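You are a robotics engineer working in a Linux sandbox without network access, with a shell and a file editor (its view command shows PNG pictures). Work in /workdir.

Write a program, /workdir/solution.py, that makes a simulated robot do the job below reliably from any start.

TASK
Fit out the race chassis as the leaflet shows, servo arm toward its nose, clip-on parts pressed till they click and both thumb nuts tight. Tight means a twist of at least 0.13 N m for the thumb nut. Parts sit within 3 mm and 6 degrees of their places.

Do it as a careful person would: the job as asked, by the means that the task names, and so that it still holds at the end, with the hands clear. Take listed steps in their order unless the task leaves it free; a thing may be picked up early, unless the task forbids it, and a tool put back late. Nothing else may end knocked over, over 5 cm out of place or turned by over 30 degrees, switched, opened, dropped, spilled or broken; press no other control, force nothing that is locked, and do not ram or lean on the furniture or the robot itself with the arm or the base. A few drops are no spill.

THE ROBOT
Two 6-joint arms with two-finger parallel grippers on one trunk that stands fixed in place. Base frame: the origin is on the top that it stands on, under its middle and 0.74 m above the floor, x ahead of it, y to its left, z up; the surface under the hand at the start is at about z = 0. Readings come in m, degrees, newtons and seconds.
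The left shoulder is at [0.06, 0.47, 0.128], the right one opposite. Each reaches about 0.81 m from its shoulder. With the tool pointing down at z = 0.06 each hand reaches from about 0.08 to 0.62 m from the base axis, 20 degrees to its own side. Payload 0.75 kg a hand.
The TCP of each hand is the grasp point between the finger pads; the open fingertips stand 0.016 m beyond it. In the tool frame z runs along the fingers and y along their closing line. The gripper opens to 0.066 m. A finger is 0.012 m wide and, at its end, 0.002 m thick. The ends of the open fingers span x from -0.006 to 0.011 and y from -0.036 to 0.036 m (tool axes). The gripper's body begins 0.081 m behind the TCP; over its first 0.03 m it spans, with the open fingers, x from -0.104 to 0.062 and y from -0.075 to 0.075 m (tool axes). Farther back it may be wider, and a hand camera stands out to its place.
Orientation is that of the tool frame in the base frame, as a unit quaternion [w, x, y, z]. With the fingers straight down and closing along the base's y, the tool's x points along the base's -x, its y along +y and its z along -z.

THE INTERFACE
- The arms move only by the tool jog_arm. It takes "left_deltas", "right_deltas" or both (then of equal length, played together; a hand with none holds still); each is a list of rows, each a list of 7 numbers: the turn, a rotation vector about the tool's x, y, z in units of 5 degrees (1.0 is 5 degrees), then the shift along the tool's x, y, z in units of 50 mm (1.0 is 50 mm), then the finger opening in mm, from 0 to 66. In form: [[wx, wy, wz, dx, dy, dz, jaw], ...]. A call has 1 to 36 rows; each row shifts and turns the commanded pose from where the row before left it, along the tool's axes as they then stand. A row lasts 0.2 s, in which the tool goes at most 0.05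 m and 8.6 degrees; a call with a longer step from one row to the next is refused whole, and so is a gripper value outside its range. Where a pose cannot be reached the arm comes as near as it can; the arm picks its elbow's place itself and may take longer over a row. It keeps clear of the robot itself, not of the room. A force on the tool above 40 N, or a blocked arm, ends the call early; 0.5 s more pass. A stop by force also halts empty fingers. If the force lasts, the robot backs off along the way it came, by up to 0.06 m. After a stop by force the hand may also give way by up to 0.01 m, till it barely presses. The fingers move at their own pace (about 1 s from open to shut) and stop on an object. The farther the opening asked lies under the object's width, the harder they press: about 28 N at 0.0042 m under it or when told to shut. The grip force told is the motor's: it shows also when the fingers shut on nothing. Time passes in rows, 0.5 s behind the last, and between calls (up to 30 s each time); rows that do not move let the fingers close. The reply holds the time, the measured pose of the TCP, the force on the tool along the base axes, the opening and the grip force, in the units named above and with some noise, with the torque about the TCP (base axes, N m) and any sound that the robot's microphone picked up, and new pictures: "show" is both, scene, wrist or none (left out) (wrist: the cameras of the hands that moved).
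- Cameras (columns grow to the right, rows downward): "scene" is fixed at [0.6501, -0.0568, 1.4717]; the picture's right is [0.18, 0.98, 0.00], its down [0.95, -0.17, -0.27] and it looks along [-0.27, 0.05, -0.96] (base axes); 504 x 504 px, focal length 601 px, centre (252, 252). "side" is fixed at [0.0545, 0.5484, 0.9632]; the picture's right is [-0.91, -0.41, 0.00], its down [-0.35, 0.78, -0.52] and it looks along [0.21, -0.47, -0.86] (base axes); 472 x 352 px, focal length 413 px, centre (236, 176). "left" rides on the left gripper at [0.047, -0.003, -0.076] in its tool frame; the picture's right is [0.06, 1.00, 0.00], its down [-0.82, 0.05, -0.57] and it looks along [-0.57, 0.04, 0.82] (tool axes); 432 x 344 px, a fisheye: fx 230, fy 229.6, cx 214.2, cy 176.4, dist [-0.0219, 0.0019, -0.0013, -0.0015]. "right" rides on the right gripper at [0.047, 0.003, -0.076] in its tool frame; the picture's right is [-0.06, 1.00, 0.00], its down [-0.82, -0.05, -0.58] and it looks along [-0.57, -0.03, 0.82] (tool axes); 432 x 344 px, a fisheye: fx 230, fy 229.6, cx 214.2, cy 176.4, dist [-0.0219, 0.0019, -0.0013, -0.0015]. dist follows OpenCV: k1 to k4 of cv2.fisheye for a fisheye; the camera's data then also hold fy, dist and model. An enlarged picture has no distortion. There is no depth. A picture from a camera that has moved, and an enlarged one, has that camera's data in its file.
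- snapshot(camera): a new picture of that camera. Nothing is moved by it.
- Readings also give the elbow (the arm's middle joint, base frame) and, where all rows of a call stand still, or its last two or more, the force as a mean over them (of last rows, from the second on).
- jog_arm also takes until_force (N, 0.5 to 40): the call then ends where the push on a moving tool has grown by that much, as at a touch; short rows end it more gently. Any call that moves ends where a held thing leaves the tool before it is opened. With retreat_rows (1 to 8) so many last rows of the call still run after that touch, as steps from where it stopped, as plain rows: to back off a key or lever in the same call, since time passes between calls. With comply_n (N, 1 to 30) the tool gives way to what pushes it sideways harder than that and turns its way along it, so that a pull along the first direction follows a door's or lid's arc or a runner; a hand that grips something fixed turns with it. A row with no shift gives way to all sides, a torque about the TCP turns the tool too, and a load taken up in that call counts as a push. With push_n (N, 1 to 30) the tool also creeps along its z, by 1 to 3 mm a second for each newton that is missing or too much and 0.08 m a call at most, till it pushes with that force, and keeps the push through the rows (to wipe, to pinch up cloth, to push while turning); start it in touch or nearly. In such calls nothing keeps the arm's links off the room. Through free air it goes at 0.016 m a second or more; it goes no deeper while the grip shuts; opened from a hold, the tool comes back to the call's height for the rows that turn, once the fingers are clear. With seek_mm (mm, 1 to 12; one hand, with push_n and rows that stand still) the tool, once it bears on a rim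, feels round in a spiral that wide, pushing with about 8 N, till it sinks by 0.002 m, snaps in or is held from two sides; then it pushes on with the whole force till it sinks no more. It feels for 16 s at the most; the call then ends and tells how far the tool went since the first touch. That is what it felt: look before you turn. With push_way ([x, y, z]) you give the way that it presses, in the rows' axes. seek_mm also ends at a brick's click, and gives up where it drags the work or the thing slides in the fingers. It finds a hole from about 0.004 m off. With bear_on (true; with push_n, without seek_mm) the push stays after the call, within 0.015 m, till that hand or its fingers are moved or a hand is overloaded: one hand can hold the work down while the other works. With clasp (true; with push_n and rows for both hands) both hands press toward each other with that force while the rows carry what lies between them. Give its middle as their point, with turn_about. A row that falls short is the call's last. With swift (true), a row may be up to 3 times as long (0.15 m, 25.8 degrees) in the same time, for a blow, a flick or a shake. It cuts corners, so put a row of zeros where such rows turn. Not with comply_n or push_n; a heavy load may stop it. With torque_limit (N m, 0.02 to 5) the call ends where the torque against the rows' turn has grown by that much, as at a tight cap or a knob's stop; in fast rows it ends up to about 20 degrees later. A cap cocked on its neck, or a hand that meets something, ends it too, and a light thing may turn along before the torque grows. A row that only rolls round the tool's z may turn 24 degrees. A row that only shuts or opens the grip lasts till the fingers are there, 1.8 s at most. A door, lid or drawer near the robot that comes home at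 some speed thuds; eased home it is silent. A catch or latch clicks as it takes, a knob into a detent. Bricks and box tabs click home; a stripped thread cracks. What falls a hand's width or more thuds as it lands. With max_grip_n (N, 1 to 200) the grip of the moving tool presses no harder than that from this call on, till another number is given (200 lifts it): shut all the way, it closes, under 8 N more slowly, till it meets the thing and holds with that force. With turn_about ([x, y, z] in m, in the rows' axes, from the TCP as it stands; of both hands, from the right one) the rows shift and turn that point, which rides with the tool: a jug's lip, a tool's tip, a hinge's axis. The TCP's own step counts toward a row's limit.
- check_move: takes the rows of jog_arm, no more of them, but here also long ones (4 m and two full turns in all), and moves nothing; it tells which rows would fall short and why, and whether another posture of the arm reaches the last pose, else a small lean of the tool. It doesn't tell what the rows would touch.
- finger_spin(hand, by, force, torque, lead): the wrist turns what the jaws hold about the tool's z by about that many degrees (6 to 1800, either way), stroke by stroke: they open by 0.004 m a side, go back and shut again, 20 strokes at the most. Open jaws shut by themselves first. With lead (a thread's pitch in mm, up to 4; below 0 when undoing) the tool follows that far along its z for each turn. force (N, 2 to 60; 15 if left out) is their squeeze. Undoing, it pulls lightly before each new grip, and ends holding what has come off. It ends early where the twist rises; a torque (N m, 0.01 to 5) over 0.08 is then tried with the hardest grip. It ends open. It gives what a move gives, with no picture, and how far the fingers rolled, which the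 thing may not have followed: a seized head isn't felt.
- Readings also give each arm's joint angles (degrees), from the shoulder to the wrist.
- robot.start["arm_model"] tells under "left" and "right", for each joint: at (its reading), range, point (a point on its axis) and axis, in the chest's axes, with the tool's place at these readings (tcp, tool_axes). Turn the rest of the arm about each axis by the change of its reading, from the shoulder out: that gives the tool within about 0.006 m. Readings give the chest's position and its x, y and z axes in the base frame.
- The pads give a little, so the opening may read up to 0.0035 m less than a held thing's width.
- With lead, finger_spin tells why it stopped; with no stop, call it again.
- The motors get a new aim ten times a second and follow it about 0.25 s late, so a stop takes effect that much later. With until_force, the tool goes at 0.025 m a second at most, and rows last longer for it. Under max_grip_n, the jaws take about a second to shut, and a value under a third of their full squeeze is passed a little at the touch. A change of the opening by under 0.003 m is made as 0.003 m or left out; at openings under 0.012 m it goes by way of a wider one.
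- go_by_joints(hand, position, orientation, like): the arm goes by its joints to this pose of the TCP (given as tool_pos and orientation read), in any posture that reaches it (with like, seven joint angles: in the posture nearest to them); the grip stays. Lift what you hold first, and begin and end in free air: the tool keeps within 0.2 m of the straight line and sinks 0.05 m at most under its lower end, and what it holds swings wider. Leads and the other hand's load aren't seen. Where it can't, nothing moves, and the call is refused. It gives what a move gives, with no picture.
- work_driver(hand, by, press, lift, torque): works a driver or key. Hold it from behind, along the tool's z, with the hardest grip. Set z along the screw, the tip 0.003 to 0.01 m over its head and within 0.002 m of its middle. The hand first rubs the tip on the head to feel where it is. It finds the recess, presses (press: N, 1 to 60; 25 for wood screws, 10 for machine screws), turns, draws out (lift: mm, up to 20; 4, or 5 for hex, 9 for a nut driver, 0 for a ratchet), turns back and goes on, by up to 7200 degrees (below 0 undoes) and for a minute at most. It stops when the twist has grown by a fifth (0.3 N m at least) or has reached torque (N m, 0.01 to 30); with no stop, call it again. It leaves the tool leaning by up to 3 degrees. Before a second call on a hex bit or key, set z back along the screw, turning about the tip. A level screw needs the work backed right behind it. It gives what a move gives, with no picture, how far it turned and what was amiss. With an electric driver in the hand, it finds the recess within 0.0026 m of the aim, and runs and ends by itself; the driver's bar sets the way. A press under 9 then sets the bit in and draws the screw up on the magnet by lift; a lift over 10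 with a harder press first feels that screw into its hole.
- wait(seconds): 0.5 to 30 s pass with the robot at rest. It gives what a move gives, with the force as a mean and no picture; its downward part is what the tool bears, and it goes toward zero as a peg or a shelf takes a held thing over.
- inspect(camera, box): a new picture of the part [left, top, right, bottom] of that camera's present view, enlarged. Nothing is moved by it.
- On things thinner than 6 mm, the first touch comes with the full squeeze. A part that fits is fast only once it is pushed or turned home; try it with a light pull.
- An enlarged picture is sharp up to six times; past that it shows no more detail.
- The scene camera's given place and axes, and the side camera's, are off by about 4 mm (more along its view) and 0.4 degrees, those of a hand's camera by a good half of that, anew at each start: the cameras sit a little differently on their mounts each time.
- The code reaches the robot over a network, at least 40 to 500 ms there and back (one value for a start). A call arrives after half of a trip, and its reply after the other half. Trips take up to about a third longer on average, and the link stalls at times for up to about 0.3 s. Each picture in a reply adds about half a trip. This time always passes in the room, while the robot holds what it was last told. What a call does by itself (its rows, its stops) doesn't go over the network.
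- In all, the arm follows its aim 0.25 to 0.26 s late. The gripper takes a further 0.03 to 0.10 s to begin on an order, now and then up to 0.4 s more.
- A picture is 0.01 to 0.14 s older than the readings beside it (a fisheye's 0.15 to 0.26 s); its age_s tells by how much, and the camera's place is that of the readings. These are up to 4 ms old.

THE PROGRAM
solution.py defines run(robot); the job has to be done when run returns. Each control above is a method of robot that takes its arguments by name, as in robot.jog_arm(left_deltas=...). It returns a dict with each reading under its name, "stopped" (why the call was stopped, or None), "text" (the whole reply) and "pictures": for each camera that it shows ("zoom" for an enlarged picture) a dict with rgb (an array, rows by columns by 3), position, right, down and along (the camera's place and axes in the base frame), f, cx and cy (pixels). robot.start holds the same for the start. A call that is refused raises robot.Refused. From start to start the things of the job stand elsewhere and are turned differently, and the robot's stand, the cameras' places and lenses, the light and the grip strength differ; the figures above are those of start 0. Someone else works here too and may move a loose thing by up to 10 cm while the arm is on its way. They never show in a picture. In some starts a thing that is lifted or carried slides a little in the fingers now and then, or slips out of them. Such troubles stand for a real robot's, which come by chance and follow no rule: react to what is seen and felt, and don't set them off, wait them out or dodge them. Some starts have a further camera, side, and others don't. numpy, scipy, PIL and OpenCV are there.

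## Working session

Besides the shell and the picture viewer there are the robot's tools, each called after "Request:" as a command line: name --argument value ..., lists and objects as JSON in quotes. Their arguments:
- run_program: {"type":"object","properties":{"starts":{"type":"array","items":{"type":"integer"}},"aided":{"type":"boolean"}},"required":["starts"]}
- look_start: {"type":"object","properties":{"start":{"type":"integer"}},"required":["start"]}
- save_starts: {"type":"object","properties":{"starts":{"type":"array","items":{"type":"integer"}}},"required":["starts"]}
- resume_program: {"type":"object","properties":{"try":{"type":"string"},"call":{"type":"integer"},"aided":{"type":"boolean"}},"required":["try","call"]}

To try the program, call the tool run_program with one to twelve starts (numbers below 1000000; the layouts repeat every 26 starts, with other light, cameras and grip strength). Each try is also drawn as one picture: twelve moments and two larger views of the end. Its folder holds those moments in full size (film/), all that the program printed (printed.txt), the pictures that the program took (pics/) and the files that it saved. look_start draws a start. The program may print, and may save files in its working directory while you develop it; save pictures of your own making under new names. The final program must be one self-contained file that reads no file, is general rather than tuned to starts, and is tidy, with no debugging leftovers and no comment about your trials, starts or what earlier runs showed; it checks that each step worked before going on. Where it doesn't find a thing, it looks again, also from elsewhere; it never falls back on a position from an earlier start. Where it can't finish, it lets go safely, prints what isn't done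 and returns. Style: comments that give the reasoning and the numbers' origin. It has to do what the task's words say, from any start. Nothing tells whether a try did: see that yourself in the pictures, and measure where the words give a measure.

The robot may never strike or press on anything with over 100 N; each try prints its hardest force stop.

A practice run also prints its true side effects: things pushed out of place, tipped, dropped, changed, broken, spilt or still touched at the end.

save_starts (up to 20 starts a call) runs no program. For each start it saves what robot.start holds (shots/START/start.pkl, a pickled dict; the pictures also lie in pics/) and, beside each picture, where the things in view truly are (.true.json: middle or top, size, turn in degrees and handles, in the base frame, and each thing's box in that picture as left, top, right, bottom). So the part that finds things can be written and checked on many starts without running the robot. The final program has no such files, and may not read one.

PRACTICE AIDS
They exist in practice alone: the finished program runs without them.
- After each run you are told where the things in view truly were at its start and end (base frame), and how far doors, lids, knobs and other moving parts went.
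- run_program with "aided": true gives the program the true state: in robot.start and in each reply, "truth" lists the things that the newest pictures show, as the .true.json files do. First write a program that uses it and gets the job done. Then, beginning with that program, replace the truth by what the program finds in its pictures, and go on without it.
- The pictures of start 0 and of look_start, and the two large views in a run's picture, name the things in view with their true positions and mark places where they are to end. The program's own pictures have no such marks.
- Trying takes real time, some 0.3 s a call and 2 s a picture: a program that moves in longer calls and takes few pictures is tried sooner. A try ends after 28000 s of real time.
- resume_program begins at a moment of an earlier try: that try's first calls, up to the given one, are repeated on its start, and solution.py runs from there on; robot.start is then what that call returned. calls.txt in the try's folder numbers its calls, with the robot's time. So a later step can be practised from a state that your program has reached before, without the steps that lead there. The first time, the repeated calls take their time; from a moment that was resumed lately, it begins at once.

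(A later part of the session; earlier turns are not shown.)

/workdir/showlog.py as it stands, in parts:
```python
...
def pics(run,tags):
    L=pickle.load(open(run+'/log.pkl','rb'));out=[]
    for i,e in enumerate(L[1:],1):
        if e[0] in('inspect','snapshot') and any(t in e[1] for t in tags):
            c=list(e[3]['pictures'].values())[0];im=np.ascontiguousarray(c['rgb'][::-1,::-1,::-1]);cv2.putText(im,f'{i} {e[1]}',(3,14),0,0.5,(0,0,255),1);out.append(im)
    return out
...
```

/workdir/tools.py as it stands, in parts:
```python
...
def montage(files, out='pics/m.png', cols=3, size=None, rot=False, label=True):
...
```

```bash
cd /workdir && cat dev.py fit_chassis.py armfit.py showlog.py tools.py
```

```text
import pickle,glob,sys,json,time
import numpy as np, cv2
np.set_printoptions(precision=2,suppress=True,linewidth=200)
for _f in sorted(glob.glob('/workdir/src/*.py')): exec(compile(open(_f).read(),_f,'exec'))
from tools import montage
def frame_of(c): return pose(Rotation.from_matrix(np.c_[c['right'],c['down'],c['along']]).as_matrix(),np.array(c['position'])*1e3)
def tool_of(r,h):
    q=r[h+'_orientation'];return pose(Rotation.from_quat([q[1],q[2],q[3],q[0]]).as_matrix(),np.array(r[h+'_tool_pos'])*1e3)
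def views(run,tag):
    L=pickle.load(open(f'/workdir/runs/{run}/log.pkl','rb'));out=[];last=L[0][1]
    for i,e in enumerate(L[1:],1):
        if 'clock' in e[3]: last=e[3]
        if e[0]=='inspect' and e[1]==tag:
            c=e[3]['pictures']['zoom'];p=Picture(c,frame_of(c));p.i=i;p.hand=e[2]['camera'];p.read=last;p.start=L[0][1];p.raw=p.frame.copy();out.append(p)
    return out
def draw(p,items,k=1.5,crop=None,text=''):
    im=cv2.resize(p.rgb[...,::-1],None,fx=k,fy=k,interpolation=cv2.INTER_CUBIC);allp=[]
    for it in items:
        shape,T=it[:2];others=it[2] if len(it)>2 else ()
        w=visible_edges(shape,T,p,others)
        if not len(w): continue
        e=Edges(shape,T,p,w,2.5);_,wt=e.match(np.zeros(len(w)),0.8);wt=wt/e.share
        for u,g in zip(e.pixel,wt):
            cv2.circle(im,tuple(int(v) for v in np.round(((u+.5)*k-.5)*16)),12,(0,255,0) if g>.5 else (255,0,255),-1,cv2.LINE_AA,4)
        allp.append(e.pixel)
    if crop is not None and allp:
        a=np.concatenate(allp)*k;c=(a.min(0)+a.max(0))/2;r=(a.max(0)-a.min(0)).max()/2+crop
        im=cv2.getRectSubPix(im,(int(2*r),int(2*r)),tuple(np.round(c)))
    im=np.ascontiguousarray(im[::-1,::-1]);cv2.putText(im,f"{getattr(p,'i','')} {text}",(3,16),0,0.55,(0,0,255),2)
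    return im
def bundle(build,par,free,obs,iters=4,reach=4,sigma=2.0,doubt=(5,5,5,20,20,20)):
    """obs: list of [picture,T,others]; refines par (dict) and the Ts."""
    par=dict(par);par0=dict(par)
    for it in range(iters):
        counts=[];orig=Shape.samples_on
        Shape.samples_on=staticmethod(lambda a,b,s:(counts.append(orig(a,b,s)),counts[-1])[1])
        S=build(par);V=[]
        for n in free:
            c=iter(counts);Shape.samples_on=staticmethod(lambda a,b,s:next(c))
            q=dict(par);q[n]+=0.02;V.append(build(q))
        Shape.samples_on=staticmethod(orig)
        n=len(free);H=np.eye(n)/sigma**2;g=np.array([par0[k]-par[k] for k in free])/sigma**2;sup=[];res=[]
        for o in obs:
            p=o[0];oth=o[2] if len(o)>2 else ()
            f=fit(S,o[1],[p],reach,doubt,oth);o[1]=T=f.T;sup.append(f.support)
            w=visible_edges(S,T,p,oth);e=Edges(S,T,p,w,reach*1.5)
            off,wt=e.match(np.zeros(len(w)),max(0.7,reach/2.5*(1-it/iters)))
            eye=apply(inv(T),p.frame[:3,3])
            J=np.array([((p.project(apply(T,v.edge_points(eye,w)[0]))-e.pixel)*e.normal).sum(1)/0.02 for v in V]).T
            J[np.abs(J)>50]=0
            A=e.rates;Q=np.linalg.inv(A.T*wt@A+np.diag(1/np.square(doubt)));B=J.T*wt@A
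            H+=J.T*wt@J-B@Q@B.T;g+=J.T*wt@off-B@Q@(A.T*wt@off);res.append(np.sqrt(wt@off**2/wt.sum()))
        d=np.linalg.solve(H,g)
        for k,v in zip(free,d): par[k]+=v
    sd=np.sqrt(np.diag(np.linalg.inv(H)))
    print('support %.2f min %.2f rms %.2f'%(np.mean(sup),np.min(sup),np.mean(res)),' '.join(f'{k}={par[k]:.2f}'+(f'(~{s:.1f})' if s>.25 else '') for k,s in zip(free,sd)))
    return par
def rectify(p,T,o,a,b,ra,rb,k=6,step=5):
    A,B=np.meshgrid(np.arange(ra[0]*k,ra[1]*k)/k,np.arange(rb[1]*k,rb[0]*k,-1)/k)
    Q=np.array(o)+A[...,None]*a+B[...,None]*b
    u=p.project(apply(T,Q)).astype('f4');im=cv2.remap(p.rgb[...,::-1],u[...,0],u[...,1],cv2.INTER_CUBIC)
    for i in range(-500,500,step):
        for j in range(-500,500,step):
            if ra[0]<i<ra[1] and rb[0]<j<rb[1]: cv2.circle(im,(int((i-ra[0])*k),int((rb[1]-j)*k)),1,(0,0,255) if i%10==0 and j%10==0 else (0,255,255),-1)
    for i in range(-500,500,10):
        if ra[0]<i<ra[1]: cv2.putText(im,str(i),(int((i-ra[0])*k)-8,12),0,0.4,(0,0,255))
        if rb[0]<i<rb[1]: cv2.putText(im,str(i),(0,int((rb[1]-i)*k)+4),0,0.4,(0,0,255))
    return im
def bestviews(obs,c,n,count=2):
    sc=[]
    for o in obs:
        p,T=o[:2];e=apply(inv(T),p.frame[:3,3])-c;u=p.project(apply(T,c))
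        sc.append((unit(e)@n)*p.f/length(e) if p.holds(u,45) else -9)
    return [obs[i] for i in np.argsort(sc)[::-1][:count]]
from dev import *
def frame(x,y,h,at,P):
    t=P['wall'];c=P['chx'];d=P['chz'];out=[]
    for s in(1,-1):
        prof=lambda o,a:[(a+s*o,0),(a+s*o,h),(a+s*(o-t+c),h),(a+s*(o-t),h-d),(a+s*(o-t),0)]
        out.append(prism(prof(y/2,at[1]),at[0]-x/2,at[0]+x/2,'dark',axis=0,edges='ends sides outline'))
        out.append(prism(prof(x/2,at[0]),at[1]-y/2+t,at[1]+y/2-t,'dark',axis=1,edges='sides outline'))
    return out
def build(P):
    half=[(P['x4'],P['y4']),(P['x3'],P['y3']),(P['x1'],P['y0']),(P['x1'],P['y1']),(P['x2'],P['y2']),(P['x5'],P['y5'])]
    pcs=[prism(half+[(-a,b) for a,b in half[::-1]],-P['pt'],0,'plate',edges='high')]
    pcs+=frame(P['bx'],P['by'],P['bh'],(0,0),P)+frame(P['rx'],P['ry'],P['rh'],(P['ru'],P['rv']),P)+frame(P['ex'],P['ey'],P['eh'],(P['eu'],P['ev']),P)+frame(P['sx'],P['sy'],P['sh'],(P['su'],P['sv']),P)
    if P.get('all'):
        for s in(1,-1):
            pcs.append(prism(disc(P['pd'],(s*P['pu'],0)),0,P['ph'],'any'))
            pcs.append(prism(disc(P['td'],(s*P['pu'],0),16),P['ph'],P['th'],'any',edges='sides'))
            pcs.append(Solid(ring(disc(P['td'],(s*P['pu'],0),16),P['th']),ring(disc(P['td2'],(s*P['pu'],0),16),P['th2']),'any',edges='sides high'))
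            pcs.append(prism(disc(P['gd'],(s*P['gu'],P['gv']),16),P['wh'],P['gh'],'any',edges='sides'))
            pcs.append(Solid(ring(disc(P['gd'],(s*P['gu'],P['gv']),16),P['gh']),ring(disc(P['gd2'],(s*P['gu'],P['gv']),16),P['gh2']),'any',edges='sides high'))
            m=P['mv']
            pcs.append(prism([(m+s*P['c0'],0),(m+s*P['c1'],P['ch1']),(m+s*P['c2'],P['ch2']),(m+s*P['c3'],P['ch2']),(m+s*P['c3'],0)],P['mu']-P['cl'],P['mu']+P['cl'],'any',axis=0))
            u=P['mu']
            pcs.append(prism([(u+s*P['e0'],0),(u+s*P['e0'],P['eh1']),(u+s*P['e1'],P['eh2']),(u+s*P['e2'],P['eh2']),(u+s*P['e2'],0)],m-P['el'],m+P['el'],'any',axis=1))
        pcs.append(box(P['wx'],P['wy'],P['wh']-3,P['wh'],'dark',(0,P['wv']),0.5))
        pcs.append(box(P['gbx'],P['gby'],0,P['gbh'],'dark',(0,P['gbv']),P['gbr']))
        pcs.append(box(P['fbx'],P['fby'],0,P['fbh'],'dark',(0,P['fbv']),P['fbr']))
        pcs.append(prism([(-P['rt0'],20),(P['rt0'],20),(P['rt1'],P['rth']),(-P['rt1'],P['rth'])],P['rtv']-2,P['rtv']+2,'dark',axis=1))
        pcs.append(prism([(-P['ft0'],20),(P['ft0'],20),(P['ft1'],P['fth']),(-P['ft1'],P['fth'])],P['ftv']-2,P['ftv']+2,'dark',axis=1))
        pcs.append(prism(disc(P['spd'],(P['spv'],P['spz']),32),P['sp0'],P['sp1'],'any',axis=0))
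    return Shape(pcs,2.5)
P=dict(wall=3,chx=1.5,chz=2,pt=2.5,x1=68,y0=-20,y1=20,x2=54,y2=95,x5=22,y5=135,x3=48,y3=-80,x4=24,y4=-145,bx=103.5,by=54.5,bh=7,rx=30.6,ry=40.6,rh=5,ru=-29,rv=69,ex=43.6,ey=46.6,eh=5,eu=29.5,ev=69,sx=46.6,sy=26.6,sh=10,su=0,sv=113.5)
if __name__=='__main__':
    S=build(P);V=views('009_start4','chassis');T0=shift(325,-6,22);obs=[]
    for p in V:
        best=None
        for roll in(-4,0,4):
            T=nudge(T0,np.r_[p.frame[:3,2]*roll,0,0,0],p.frame[:3,3]+p.ray(np.array([216,216]))*250)
            d,s=slide(S,T,p,60);T=swing(T,p,T[:3,3],d)
            f=fit(S,T,[p],14,(4,4,4,15,15,15))
            if best is None or f.support>best.support: best=f
        obs.append([p,best.T]);p.sup=best.support
    print(np.array([p.sup for p in V]))
    pickle.dump([o[1] for o in obs],open('ch0.pkl','wb'))
    montage([draw(p,[(S,T)],1) for p,T in obs[::5]],cols=4)
from fit_chassis import *
from scipy.optimize import least_squares
import base0
np.set_printoptions(precision=2,suppress=True,linewidth=200)
V=views('009_start4','chassis');P,Ts=pickle.load(open('ch2.pkl','rb'))
def chain(h,q):
    s=base0.SG[h];T=shift(60,-470*s,128);out=[]
    for pre,ax,a in [((0,0,0),Z*s,q[0]),((0,0,0),Y,q[1]),((59.55,0,300),Y,q[2]),((0,0,200),Z*s,q[3]),((0,0,100),Y,q[4]),((0,0,105),Z*s,q[5])]:
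        T=T@shift(*pre);out.append((T[:3,3].copy(),T[:3,:3]@ax));T=T@turn(ax*a)
    return T@shift(0,0,94.8),out
def grav(h,q):
    T,o=chain(h,q);pts=[(o[1][0]+o[2][0])/2,(o[2][0]+o[4][0])/2,apply(T,(-10,0,-110))];m=[0.8,0.7,0.9]
    return np.array([sum(np.cross(p-o[j][0],[0,0,-9.81*mm])@o[j][1] for k,(p,mm) in enumerate(zip(pts,m)) if j<=(1,3,5)[k])/1e3 for j in range(6)])
D=[]
for p,T in zip(V,Ts):
    h=p.hand;M=inv(tool_of(p.start,h))@frame_of(p.start['pictures'][h]);tool=p.raw@inv(M)
    q=base0.ik(h,tool[:3,3]/1e3,tool[:3,:3])[[0,1,3,4,5,6]]
    D.append(dict(h=h,q=q,M=M,cam=inv(T)@p.raw,g=grav(h,q),raw=p.raw))
for i,d in enumerate(D): d['dir']=np.sign(d['q']-D[i-1]['q'])*(i%30>0)
def ex(x): return shift(*x[3:])@turn(x[:3])
def run(feat,show=False):
    nf=len(feat(D[0]))
    def res(x):
        C=shift(325,-6,22)@ex(x[:6]);r=[]
        for d in D:
            y=x[6:].reshape(2,-1)[int(d['h']=='right')]
            q=d['q']+(y[6:].reshape(nf,6)*feat(d)).sum(0)
            cam=chain(d['h'],q)[0]@d['M']@ex(y[:6])
            r.append(gap(C@d['cam'],cam,(0,0,250)))
        r=np.array(r);run.r=r
        return np.r_[(r/[.2,.2,.2,.7,.7,.7]).ravel(),x/10]
    x=least_squares(res,np.zeros(6+2*(6+6*nf)),loss='soft_l1').x
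    print('rms',np.sqrt((run.r**2).mean(0)),'chassis',x[:6])
    for y in x[6:].reshape(2,-1): print(y.reshape(-1,6))
    return x
print(np.sqrt(np.mean([gap(shift(325,-6,22)@d['cam'],d['raw'])**2 for d in D],0)))
print(np.array([d['g'] for d in D]).std(0),np.array([d['g'] for d in D]).mean(0))
import pickle,sys,cv2,numpy as np
from tools import montage
def pics(run,tags):
    L=pickle.load(open(run+'/log.pkl','rb'));out=[]
    for i,e in enumerate(L[1:],1):
        if e[0] in('inspect','snapshot') and any(t in e[1] for t in tags):
            c=list(e[3]['pictures'].values())[0];im=np.ascontiguousarray(c['rgb'][::-1,::-1,::-1]);cv2.putText(im,f'{i} {e[1]}',(3,14),0,0.5,(0,0,255),1);out.append(im)
    return out
if __name__=='__main__':
    montage(pics(sys.argv[1],sys.argv[4:]),cols=int(sys.argv[2]),size=int(sys.argv[3]))
import cv2, numpy as np, sys, glob
def montage(files, out='pics/m.png', cols=3, size=None, rot=False, label=True):
    ims=[]
    for f in files:
        im=cv2.imread(f) if isinstance(f,str) else f.copy()
        if rot: im=np.ascontiguousarray(im[::-1,::-1])
        if size: 
            k=size/max(im.shape[:2]); im=cv2.resize(im,None,fx=k,fy=k,interpolation=cv2.INTER_CUBIC if k>1 else cv2.INTER_AREA)
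        if label and isinstance(f,str): cv2.putText(im,f.split('/')[-1][:-4],(3,12),0,0.4,(0,0,255),1)
        ims.append(im)
    H=max(i.shape[0] for i in ims);W=max(i.shape[1] for i in ims)
    cols=min(cols,len(ims))
    rows=(len(ims)+cols-1)//cols
    M=np.zeros((rows*H,cols*W,3),np.uint8)
    for k,i in enumerate(ims): M[k//cols*H:k//cols*H+i.shape[0],k%cols*W:k%cols*W+i.shape[1]]=i
    cv2.imwrite(out,M)
if __name__=='__main__':
    import argparse
    a=argparse.ArgumentParser();a.add_argument('f',nargs='+');a.add_argument('-c',type=int,default=3);a.add_argument('-s',type=int,default=None);a.add_argument('-r',action='store_true');a.add_argument('-o',default='pics/m.png')
    a=a.parse_args();montage(a.f,a.o,a.c,a.s,a.r)
```

View /workdir/pics/leaflet.png

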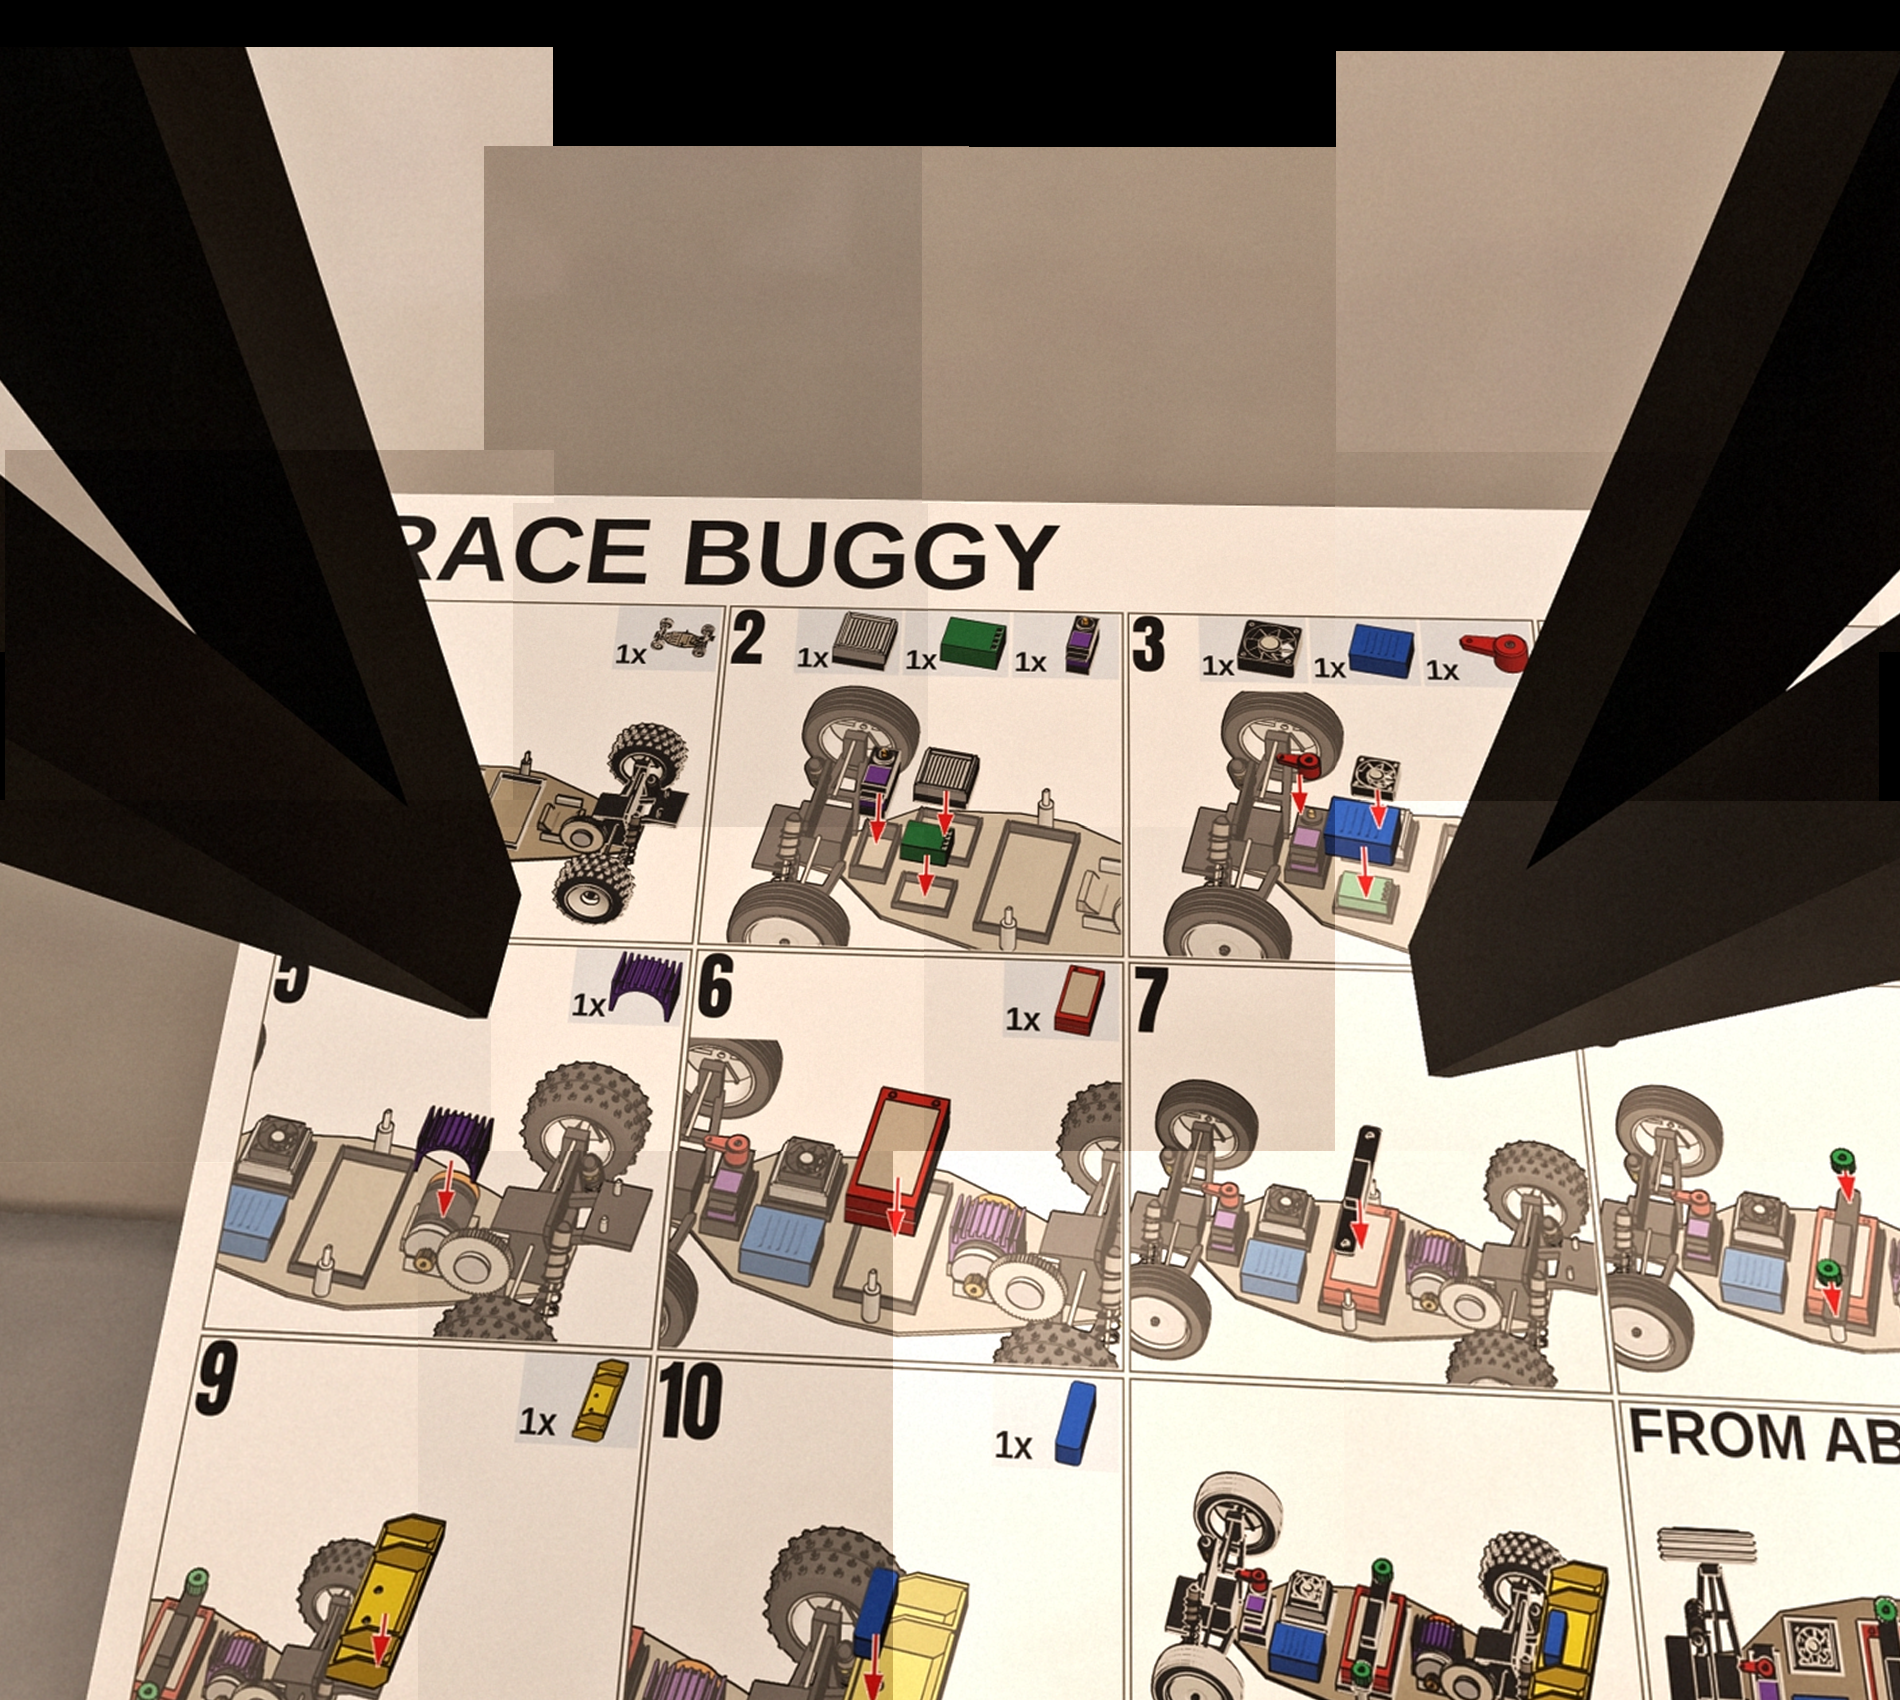

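View /workdir/start0/pics/000_scene.png

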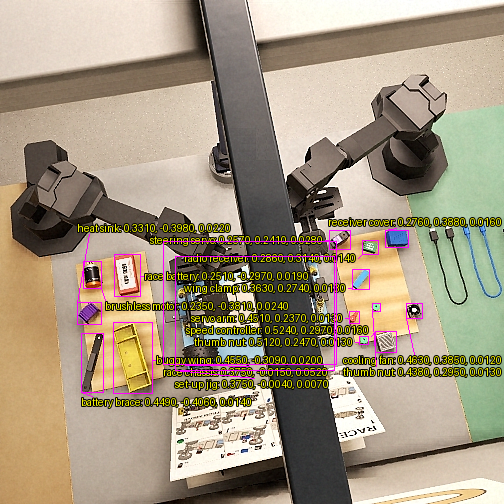

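```bash
cd /workdir && ls shots/0 shots/0/pics runs/008_start0 runs/009_start4 | head -60; cat shots/0/pics/*scene*.true.json | head -c 3500
```

```text
runs/008_start0:
calls.txt
film
film.png
log.pkl
pics
printed.txt
solution.py

runs/009_start4:
calls.txt
film
film.png
log.pkl
pics
printed.txt
solution.py

shots/0:
pics
start.pkl

shots/0/pics:
000_left.json
000_left.png
000_left.true.json
000_right.json
000_right.png
000_right.true.json
000_scene.json
000_scene.png
000_scene.true.json
000_side.json
000_side.png
000_side.true.json
{"time_s": 0.0, "things": [{"name": "steering servo", "centre": [0.257, 0.241, 0.028], "size": [0.02, 0.054, 0.044], "yaw": 24.0, "tilt": 0, "foot_top_z": [0.006, 0.05], "box": [329, 230, 350, 249]}, {"name": "radio receiver", "centre": [0.286, 0.314, 0.014], "size": [0.034, 0.024, 0.016], "yaw": -117.0, "tilt": 0, "foot_top_z": [0.006, 0.022], "box": [362, 240, 378, 254]}, {"name": "speed controller", "centre": [0.524, 0.297, 0.016], "size": [0.04, 0.037, 0.022], "yaw": -174.0, "tilt": 13, "foot_top_z": [0.0, 0.031], "box": [375, 331, 396, 352]}, {"name": "brushless motor", "centre": [0.235, -0.381, 0.024], "size": [0.036, 0.065, 0.036], "yaw": -89.0, "tilt": 3, "foot_top_z": [0.005, 0.043], "box": [83, 261, 101, 288]}, {"name": "race battery", "centre": [0.251, -0.297, 0.019], "size": [0.047, 0.096, 0.025], "yaw": -89.0, "tilt": 0, "foot_top_z": [0.006, 0.031], "box": [114, 254, 140, 296]}, {"name": "battery brace", "centre": [0.449, -0.406, 0.014], "size": [0.018, 0.14, 0.015], "yaw": 69.0, "tilt": 0, "foot_top_z": [0.006, 0.021], "box": [81, 333, 103, 392]}, {"name": "buggy wing", "centre": [0.455, -0.309, 0.02], "size": [0.056, 0.154, 0.028], "yaw": 98.0, "tilt": 0, "foot_top_z": [0.006, 0.034], "box": [113, 322, 152, 393]}, {"name": "servo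 arm", "centre": [0.451, 0.237, 0.013], "size": [0.032, 0.016, 0.013], "yaw": -45.0, "tilt": 0, "foot_top_z": [0.006, 0.019], "box": [349, 311, 359, 323]}, {"name": "receiver cover", "centre": [0.276, 0.388, 0.016], "size": [0.048, 0.038, 0.021], "yaw": 85.0, "tilt": 12, "foot_top_z": [0.0, 0.032], "box": [385, 230, 408, 247]}, {"name": "cooling fan", "centre": [0.463, 0.385, 0.012], "size": [0.03, 0.03, 0.011], "yaw": 95.0, "tilt": 0, "foot_top_z": [0.006, 0.017], "box": [406, 303, 422, 318]}, {"name": "heat sink", "centre": [0.331, -0.398, 0.022], "size": [0.044, 0.028, 0.032], "yaw": 128.0, "tilt": 0, "foot_top_z": [0.006, 0.038], "box": [77, 302, 101, 324]}, {"name": "thumb nut", "centre": [0.512, 0.247, 0.013], "size": [0.019, 0.019, 0.013], "yaw": -73.0, "tilt": 0, "foot_top_z": [0.006, 0.019], "box": [359, 336, 368, 344]}, {"name": "thumb nut", "centre": [0.438, 0.295, 0.013], "size": [0.019, 0.019, 0.013], "yaw": -30.0, "tilt": 0, "foot_top_z": [0.006, 0.019], "box": [372, 303, 380, 311]}, {"name": "wing clamp", "centre": [0.363, 0.274, 0.013], "size": [0.016, 0.052, 0.014], "yaw": -139.0, "tilt": 0, "foot_top_z": [0.006, 0.02], "box": [352, 269, 369, 289]}, {"name": "race chassis", "centre": [0.375, -0.015, 0.052], "size": [0.394, 0.246, 0.094], "yaw": -90.0, "tilt": 0, "foot_top_z": [0.005, 0.099], "box": [163, 241, 336, 364]}, {"name": "set-up jig", "centre": [0.375, -0.004, 0.007], "size": [0.36, 0.264, 0.014], "yaw": -90.0, "tilt": 0, "foot_top_z": [0.0, 0.014], "box": [175, 256, 334, 370]}]}
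```

```bash
cd /workdir && export OMP_NUM_THREADS=1 OPENBLAS_NUM_THREADS=1 && cat runs/008_start0/solution.py | tail -32; cat runs/009_start4/solution.py | tail -42; cat runs/010_start4/solution.py | tail -20; python -c "
import pickle,collections
for r in ['008_start0','009_start4','010_start4']:
    L=pickle.load(open(f'runs/{r}/log.pkl','rb'));d=collections.defaultdict(list)
    for i,e in enumerate(L[1:],1):
        if e[0] in('inspect','snapshot'): d[e[1]].append(i)
    print(r,dict(d))
"
```

```text
        return c
    def zoom(s,h,P,size,tag=''):
        c=s.camnow(h);u,d=proj(c,P);H,W=c['rgb'].shape[:2];w=min(H/2,max(W/12,c['f']*size/2/d))
        u=np.clip(u,[w,w],[W-w,H-w])
        return s.call('inspect',tag,camera=h,box=[int(u[0]-w),int(u[1]-w),int(u[0]+w),int(u[1]+w)])['pictures']['zoom']
    def viewpose(s,P,yaw,pitch,dist,off=12):
        R=down(yaw,pitch);a=np.radians(35-off)
        al=R@np.array([-np.sin(a),0,np.cos(a)])
        return np.array(P)-al*dist-R@np.array([0.047,0,-0.076]),R
    def save(s): pickle.dump(s.log,open('log.pkl','wb'))
import time
def run(robot):
    t0=time.time()
    x=X(robot)
    T=robot.start['truth']
    x.go('right',[0.3,-0.35,0.25],down(0))
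    x.go('left',[0.3,0.35,0.25],down(0))
    for th in T:
        n=th['name']
        if n in('race chassis','set-up jig') or 'board' in n: continue
        P=np.array(th['centre']);h='left' if P[1]>0 else 'right'
        size=max(th['size'])*1.35+0.025
        d=P[:2]-[0.06,-0.47*SG[h]];a=np.degrees(np.arctan2(d[1],d[0]))
        dist=0.2 if size<0.13 else 0.24
        for yaw,pitch in ((a,-18),(a,20),(a-90,15),(a-160,15),(a+100,15)):
            p,R=x.viewpose(P,yaw,pitch,dist,10)
            if not ok(h,p,R): print('skip',n,yaw,pitch);continue
            if np.degrees(np.linalg.norm(Rot.from_matrix(x.cmd[h][1].T@R).as_rotvec()))>100 and abs(yaw-a)>95 or yaw==a and pitch<0:
                x.go(h,x.cmd[h][0],down(a))
            x.go(h,p,R)
            x.zoom(h,P,size,tag=n)
    x.save();print(time.time()-t0)
        c=s.camnow(h);u,d=proj(c,P);H,W=c['rgb'].shape[:2];w=min(H/2,max(W/12,c['f']*size/2/d))
        u=np.clip(u,[w,w],[W-w,H-w])
        return s.call('inspect',tag,camera=h,box=[int(u[0]-w),int(u[1]-w),int(u[0]+w),int(u[1]+w)])['pictures']['zoom']
    def viewpose(s,P,yaw,pitch,dist,off=12):
        R=down(yaw,pitch);a=np.radians(35-off)
        al=R@np.array([-np.sin(a),0,np.cos(a)])
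        return np.array(P)-al*dist-R@np.array([0.047,0,-0.076]),R
    def save(s): pickle.dump(s.log,open('log.pkl','wb'))
import time
def run(robot):
    t0=time.time()
    x=X(robot)
    T=robot.start['truth']
    x.goj('right',[0.3,-0.35,0.25],down(0))
    x.goj('left',[0.3,0.35,0.25],down(0))
    for th in T:
        n=th['name']
        if n not in('receiver cover','cooling fan','heat sink','thumb nut','wing clamp','buggy wing','battery brace'): continue
        P=np.array(th['centre']);h='left' if P[1]>0 else 'right'
        size=max(th['size'])*1.2+0.03
        d=P[:2]-[0.06,-0.47*SG[h]];a=np.degrees(np.arctan2(d[1],d[0]))
        for yaw,pitch in ((a,-22),(a,25),(a-70,10),(a-140,10),(a+100,15))[:3 if 'nut' in n else 5]:
            p,R=x.viewpose(P,yaw,pitch,0.27,17)
            if not ok(h,p,R): print('skip',n,yaw,pitch);continue
            x.goj(h,p,R,hold=1)
            x.zoom(h,P,size,tag=n)
    x.goj('right',[0.3,-0.35,0.25],down(0))
    x.goj('left',[0.3,0.35,0.25],down(0))
    C=np.array([t['centre'] for t in T if t['name']=='race chassis'][0]);C[2]=0.02
    rng=np.random.default_rng(0)
    for h in SG:
        k=0
        while k<30:
            P=C+[rng.uniform(-.03,.03),rng.uniform(-.06,.1) if h=='left' else rng.uniform(-.12,.06),0]
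            p,R=x.viewpose(P,rng.uniform(-180,180),rng.uniform(-30,10),rng.uniform(0.2,0.33),rng.uniform(10,25))
            R=Rx(rng.uniform(-8,8))@R
            if p[2]<0.15 or not ok(h,p,R): continue
            k+=1
            x.goj(h,p,R,hold=2)
            x.zoom(h,P,0.2,tag='chassis')
        x.goj(h,[0.3,-0.35*SG[h],0.25],down(0))
    x.save();print(time.time()-t0)
    def save(s): pickle.dump(s.log,open('log.pkl','wb'))
def run(robot):
    x=X(robot)
    x.goj('right',[0.3,-0.35,0.3],down(0))
    x.goj('left',[0.3,0.35,0.3],down(0))
    for h in SG:
        for jaw in (66,40,20,0):
            x.go(h,*x.cmd[h],jaw=jaw,hold=6)
            x.call('inspect','own',camera=h,box=[70,56,358,344])
            if jaw in(40,0): x.call('inspect','own',camera=h,box=[144,100,284,240])
        x.go(h,*x.cmd[h],jaw=66,hold=6)
    P=np.array([0.3,0.12,0.25])
    for pitch in (50,):
        p,R=x.viewpose(P+[0,0,0.04],90,pitch,0.26,15);print(ok('right',p,R),p)
        x.goj('right',p,R)
    for yaw,jaw in((0,30),(45,30),(90,30),(-90,30),(-90,66),(-90,0),(-135,30)):
        x.goj('left',P,down(yaw),jaw=jaw,hold=6)
        x.zoom('right',P+[0,0,0.045],0.17,'other')
        if yaw in(0,-90): x.zoom('right',P,0.06,'other')
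    x.save()
008_start0 {'steering servo': [5, 7, 9, 11, 14], 'radio receiver': [17, 19, 21, 23, 26], 'speed controller': [29, 31, 33, 36], 'brushless motor': [39, 41, 43, 45, 48], 'race battery': [51, 53, 55, 57, 60], 'battery brace': [63, 65, 67, 69, 71], 'buggy wing': [74, 76, 78, 80, 82], 'servo arm': [85, 87, 89, 91, 93], 'receiver cover': [96, 98, 100, 102, 105], 'cooling fan': [108, 110, 112, 114, 117], 'heat sink': [120, 122, 124, 126, 128], 'thumb nut': [131, 133, 135, 138, 141, 143, 145, 147, 150], 'wing clamp': [153, 155, 157, 159, 162]}
009_start4 {'battery brace': [4, 6, 8, 10, 12], 'buggy wing': [14, 16, 18, 20, 22], 'receiver cover': [24, 26, 28, 30, 32], 'cooling fan': [34, 36, 38, 40, 42], 'heat sink': [44, 46, 48, 50], 'thumb nut': [52, 54, 56, 58, 60], 'wing clamp': [62, 64, 66, 68, 70], 'chassis': [74, 77, 79, 81, 83, 85, 87, 89, 92, 94, 96, 98, 100, 102, 105, 107, 109, 111, 113, 115, 117, 119, 121, 123, 125, 127, 129, 131, 133, 135, 138, 140, 142, 144, 146, 148, 150, 152, 154, 156, 158, 161, 164, 166, 168, 170, 172, 174, 176, 178, 180, 182, 184, 186, 188, 190, 192, 194, 196, 198]}
010_start4 {'own': [4, 6, 7, 9, 11, 12, 15, 17, 18, 20, 22, 23], 'other': [27, 28, 30, 32, 34, 35, 37, 38, 40, 41, 43]}
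```

```bash
cd /workdir && python showlog.py runs/008_start0 5 380 "steering servo" "radio" "speed"
```

```text
(no output)
```

View /workdir/pics/m.png

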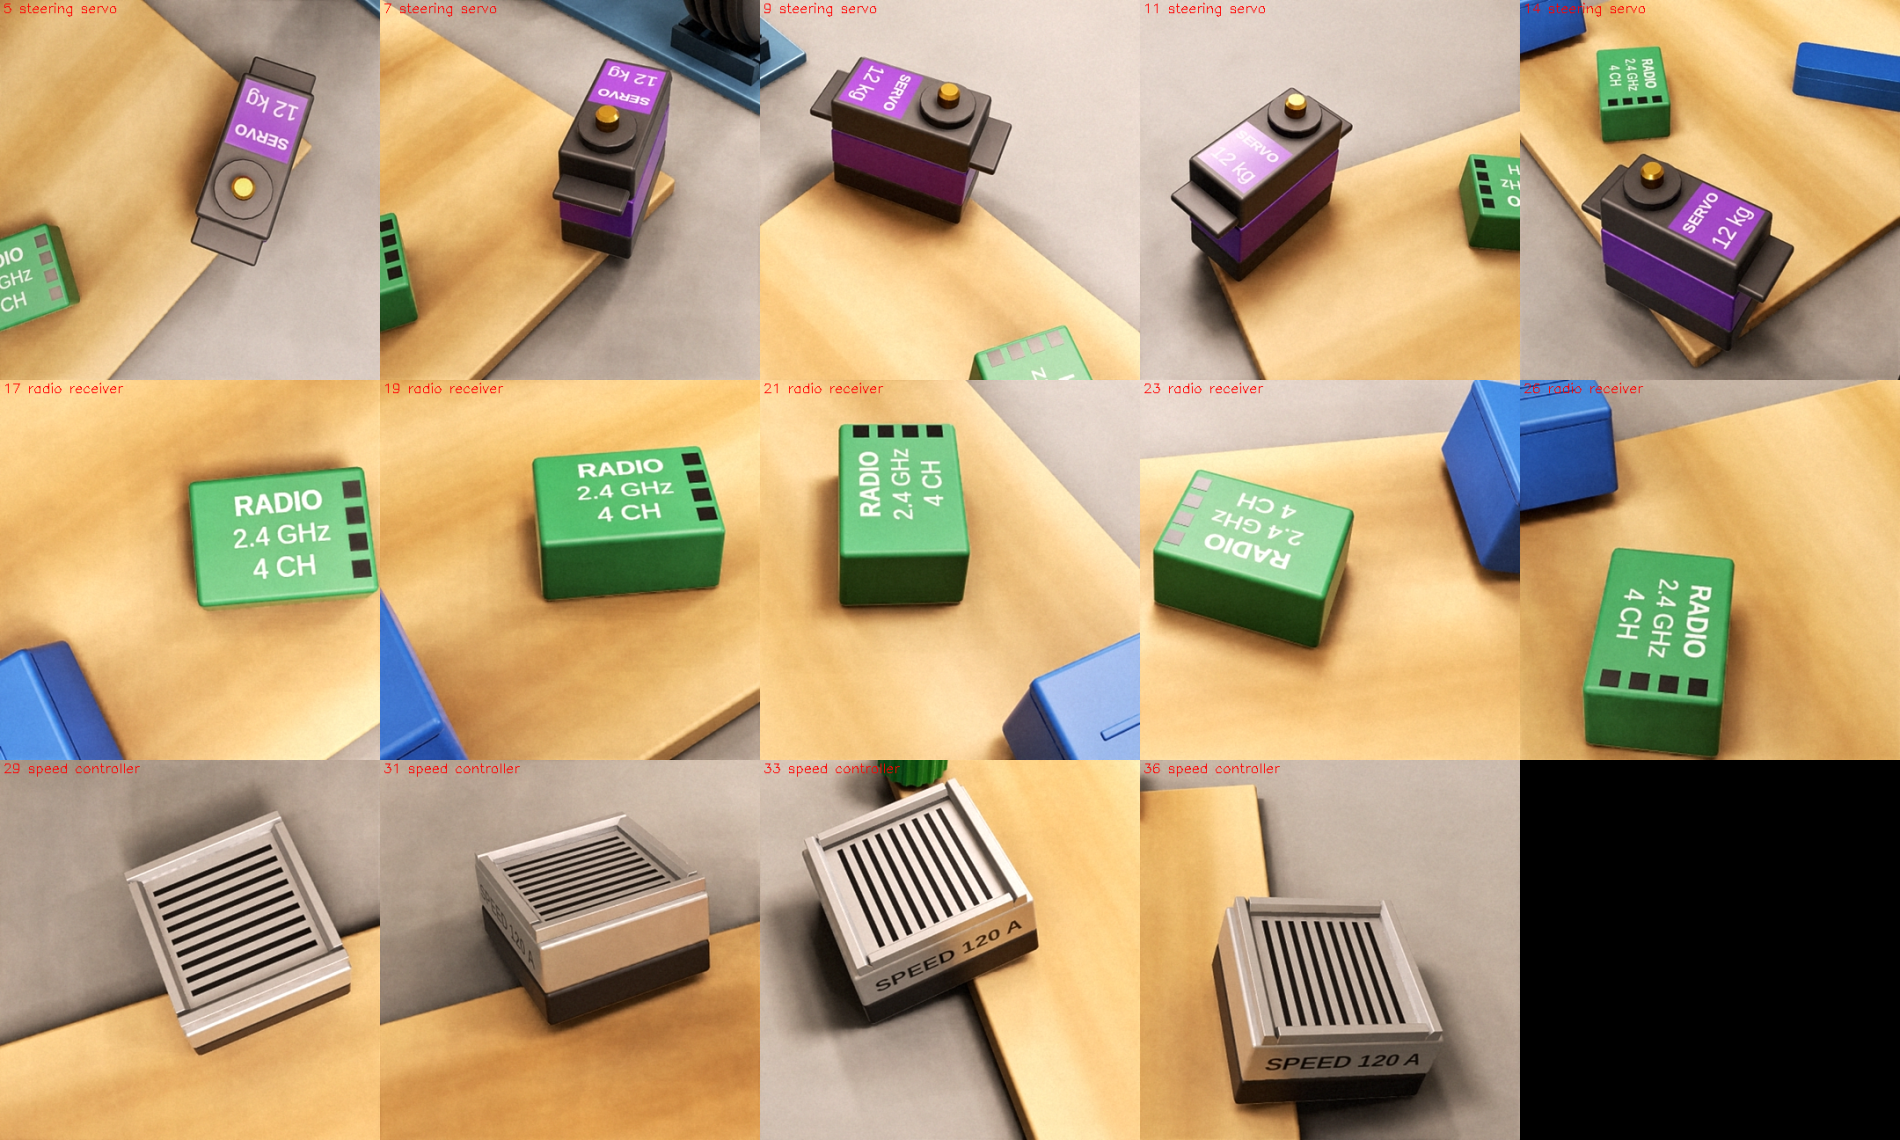

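```bash
cd /workdir && python - <<'E'
from showlog import *
a=pics('runs/008_start0',['brushless','race battery','servo arm'])
montage(a,cols=5,size=380)
a=pics('runs/009_start4',['brace','wing','cover','fan','heat','nut'])
montage(a,out='pics/m2.png',cols=7,size=280)
E
```

```text
(no output)
```

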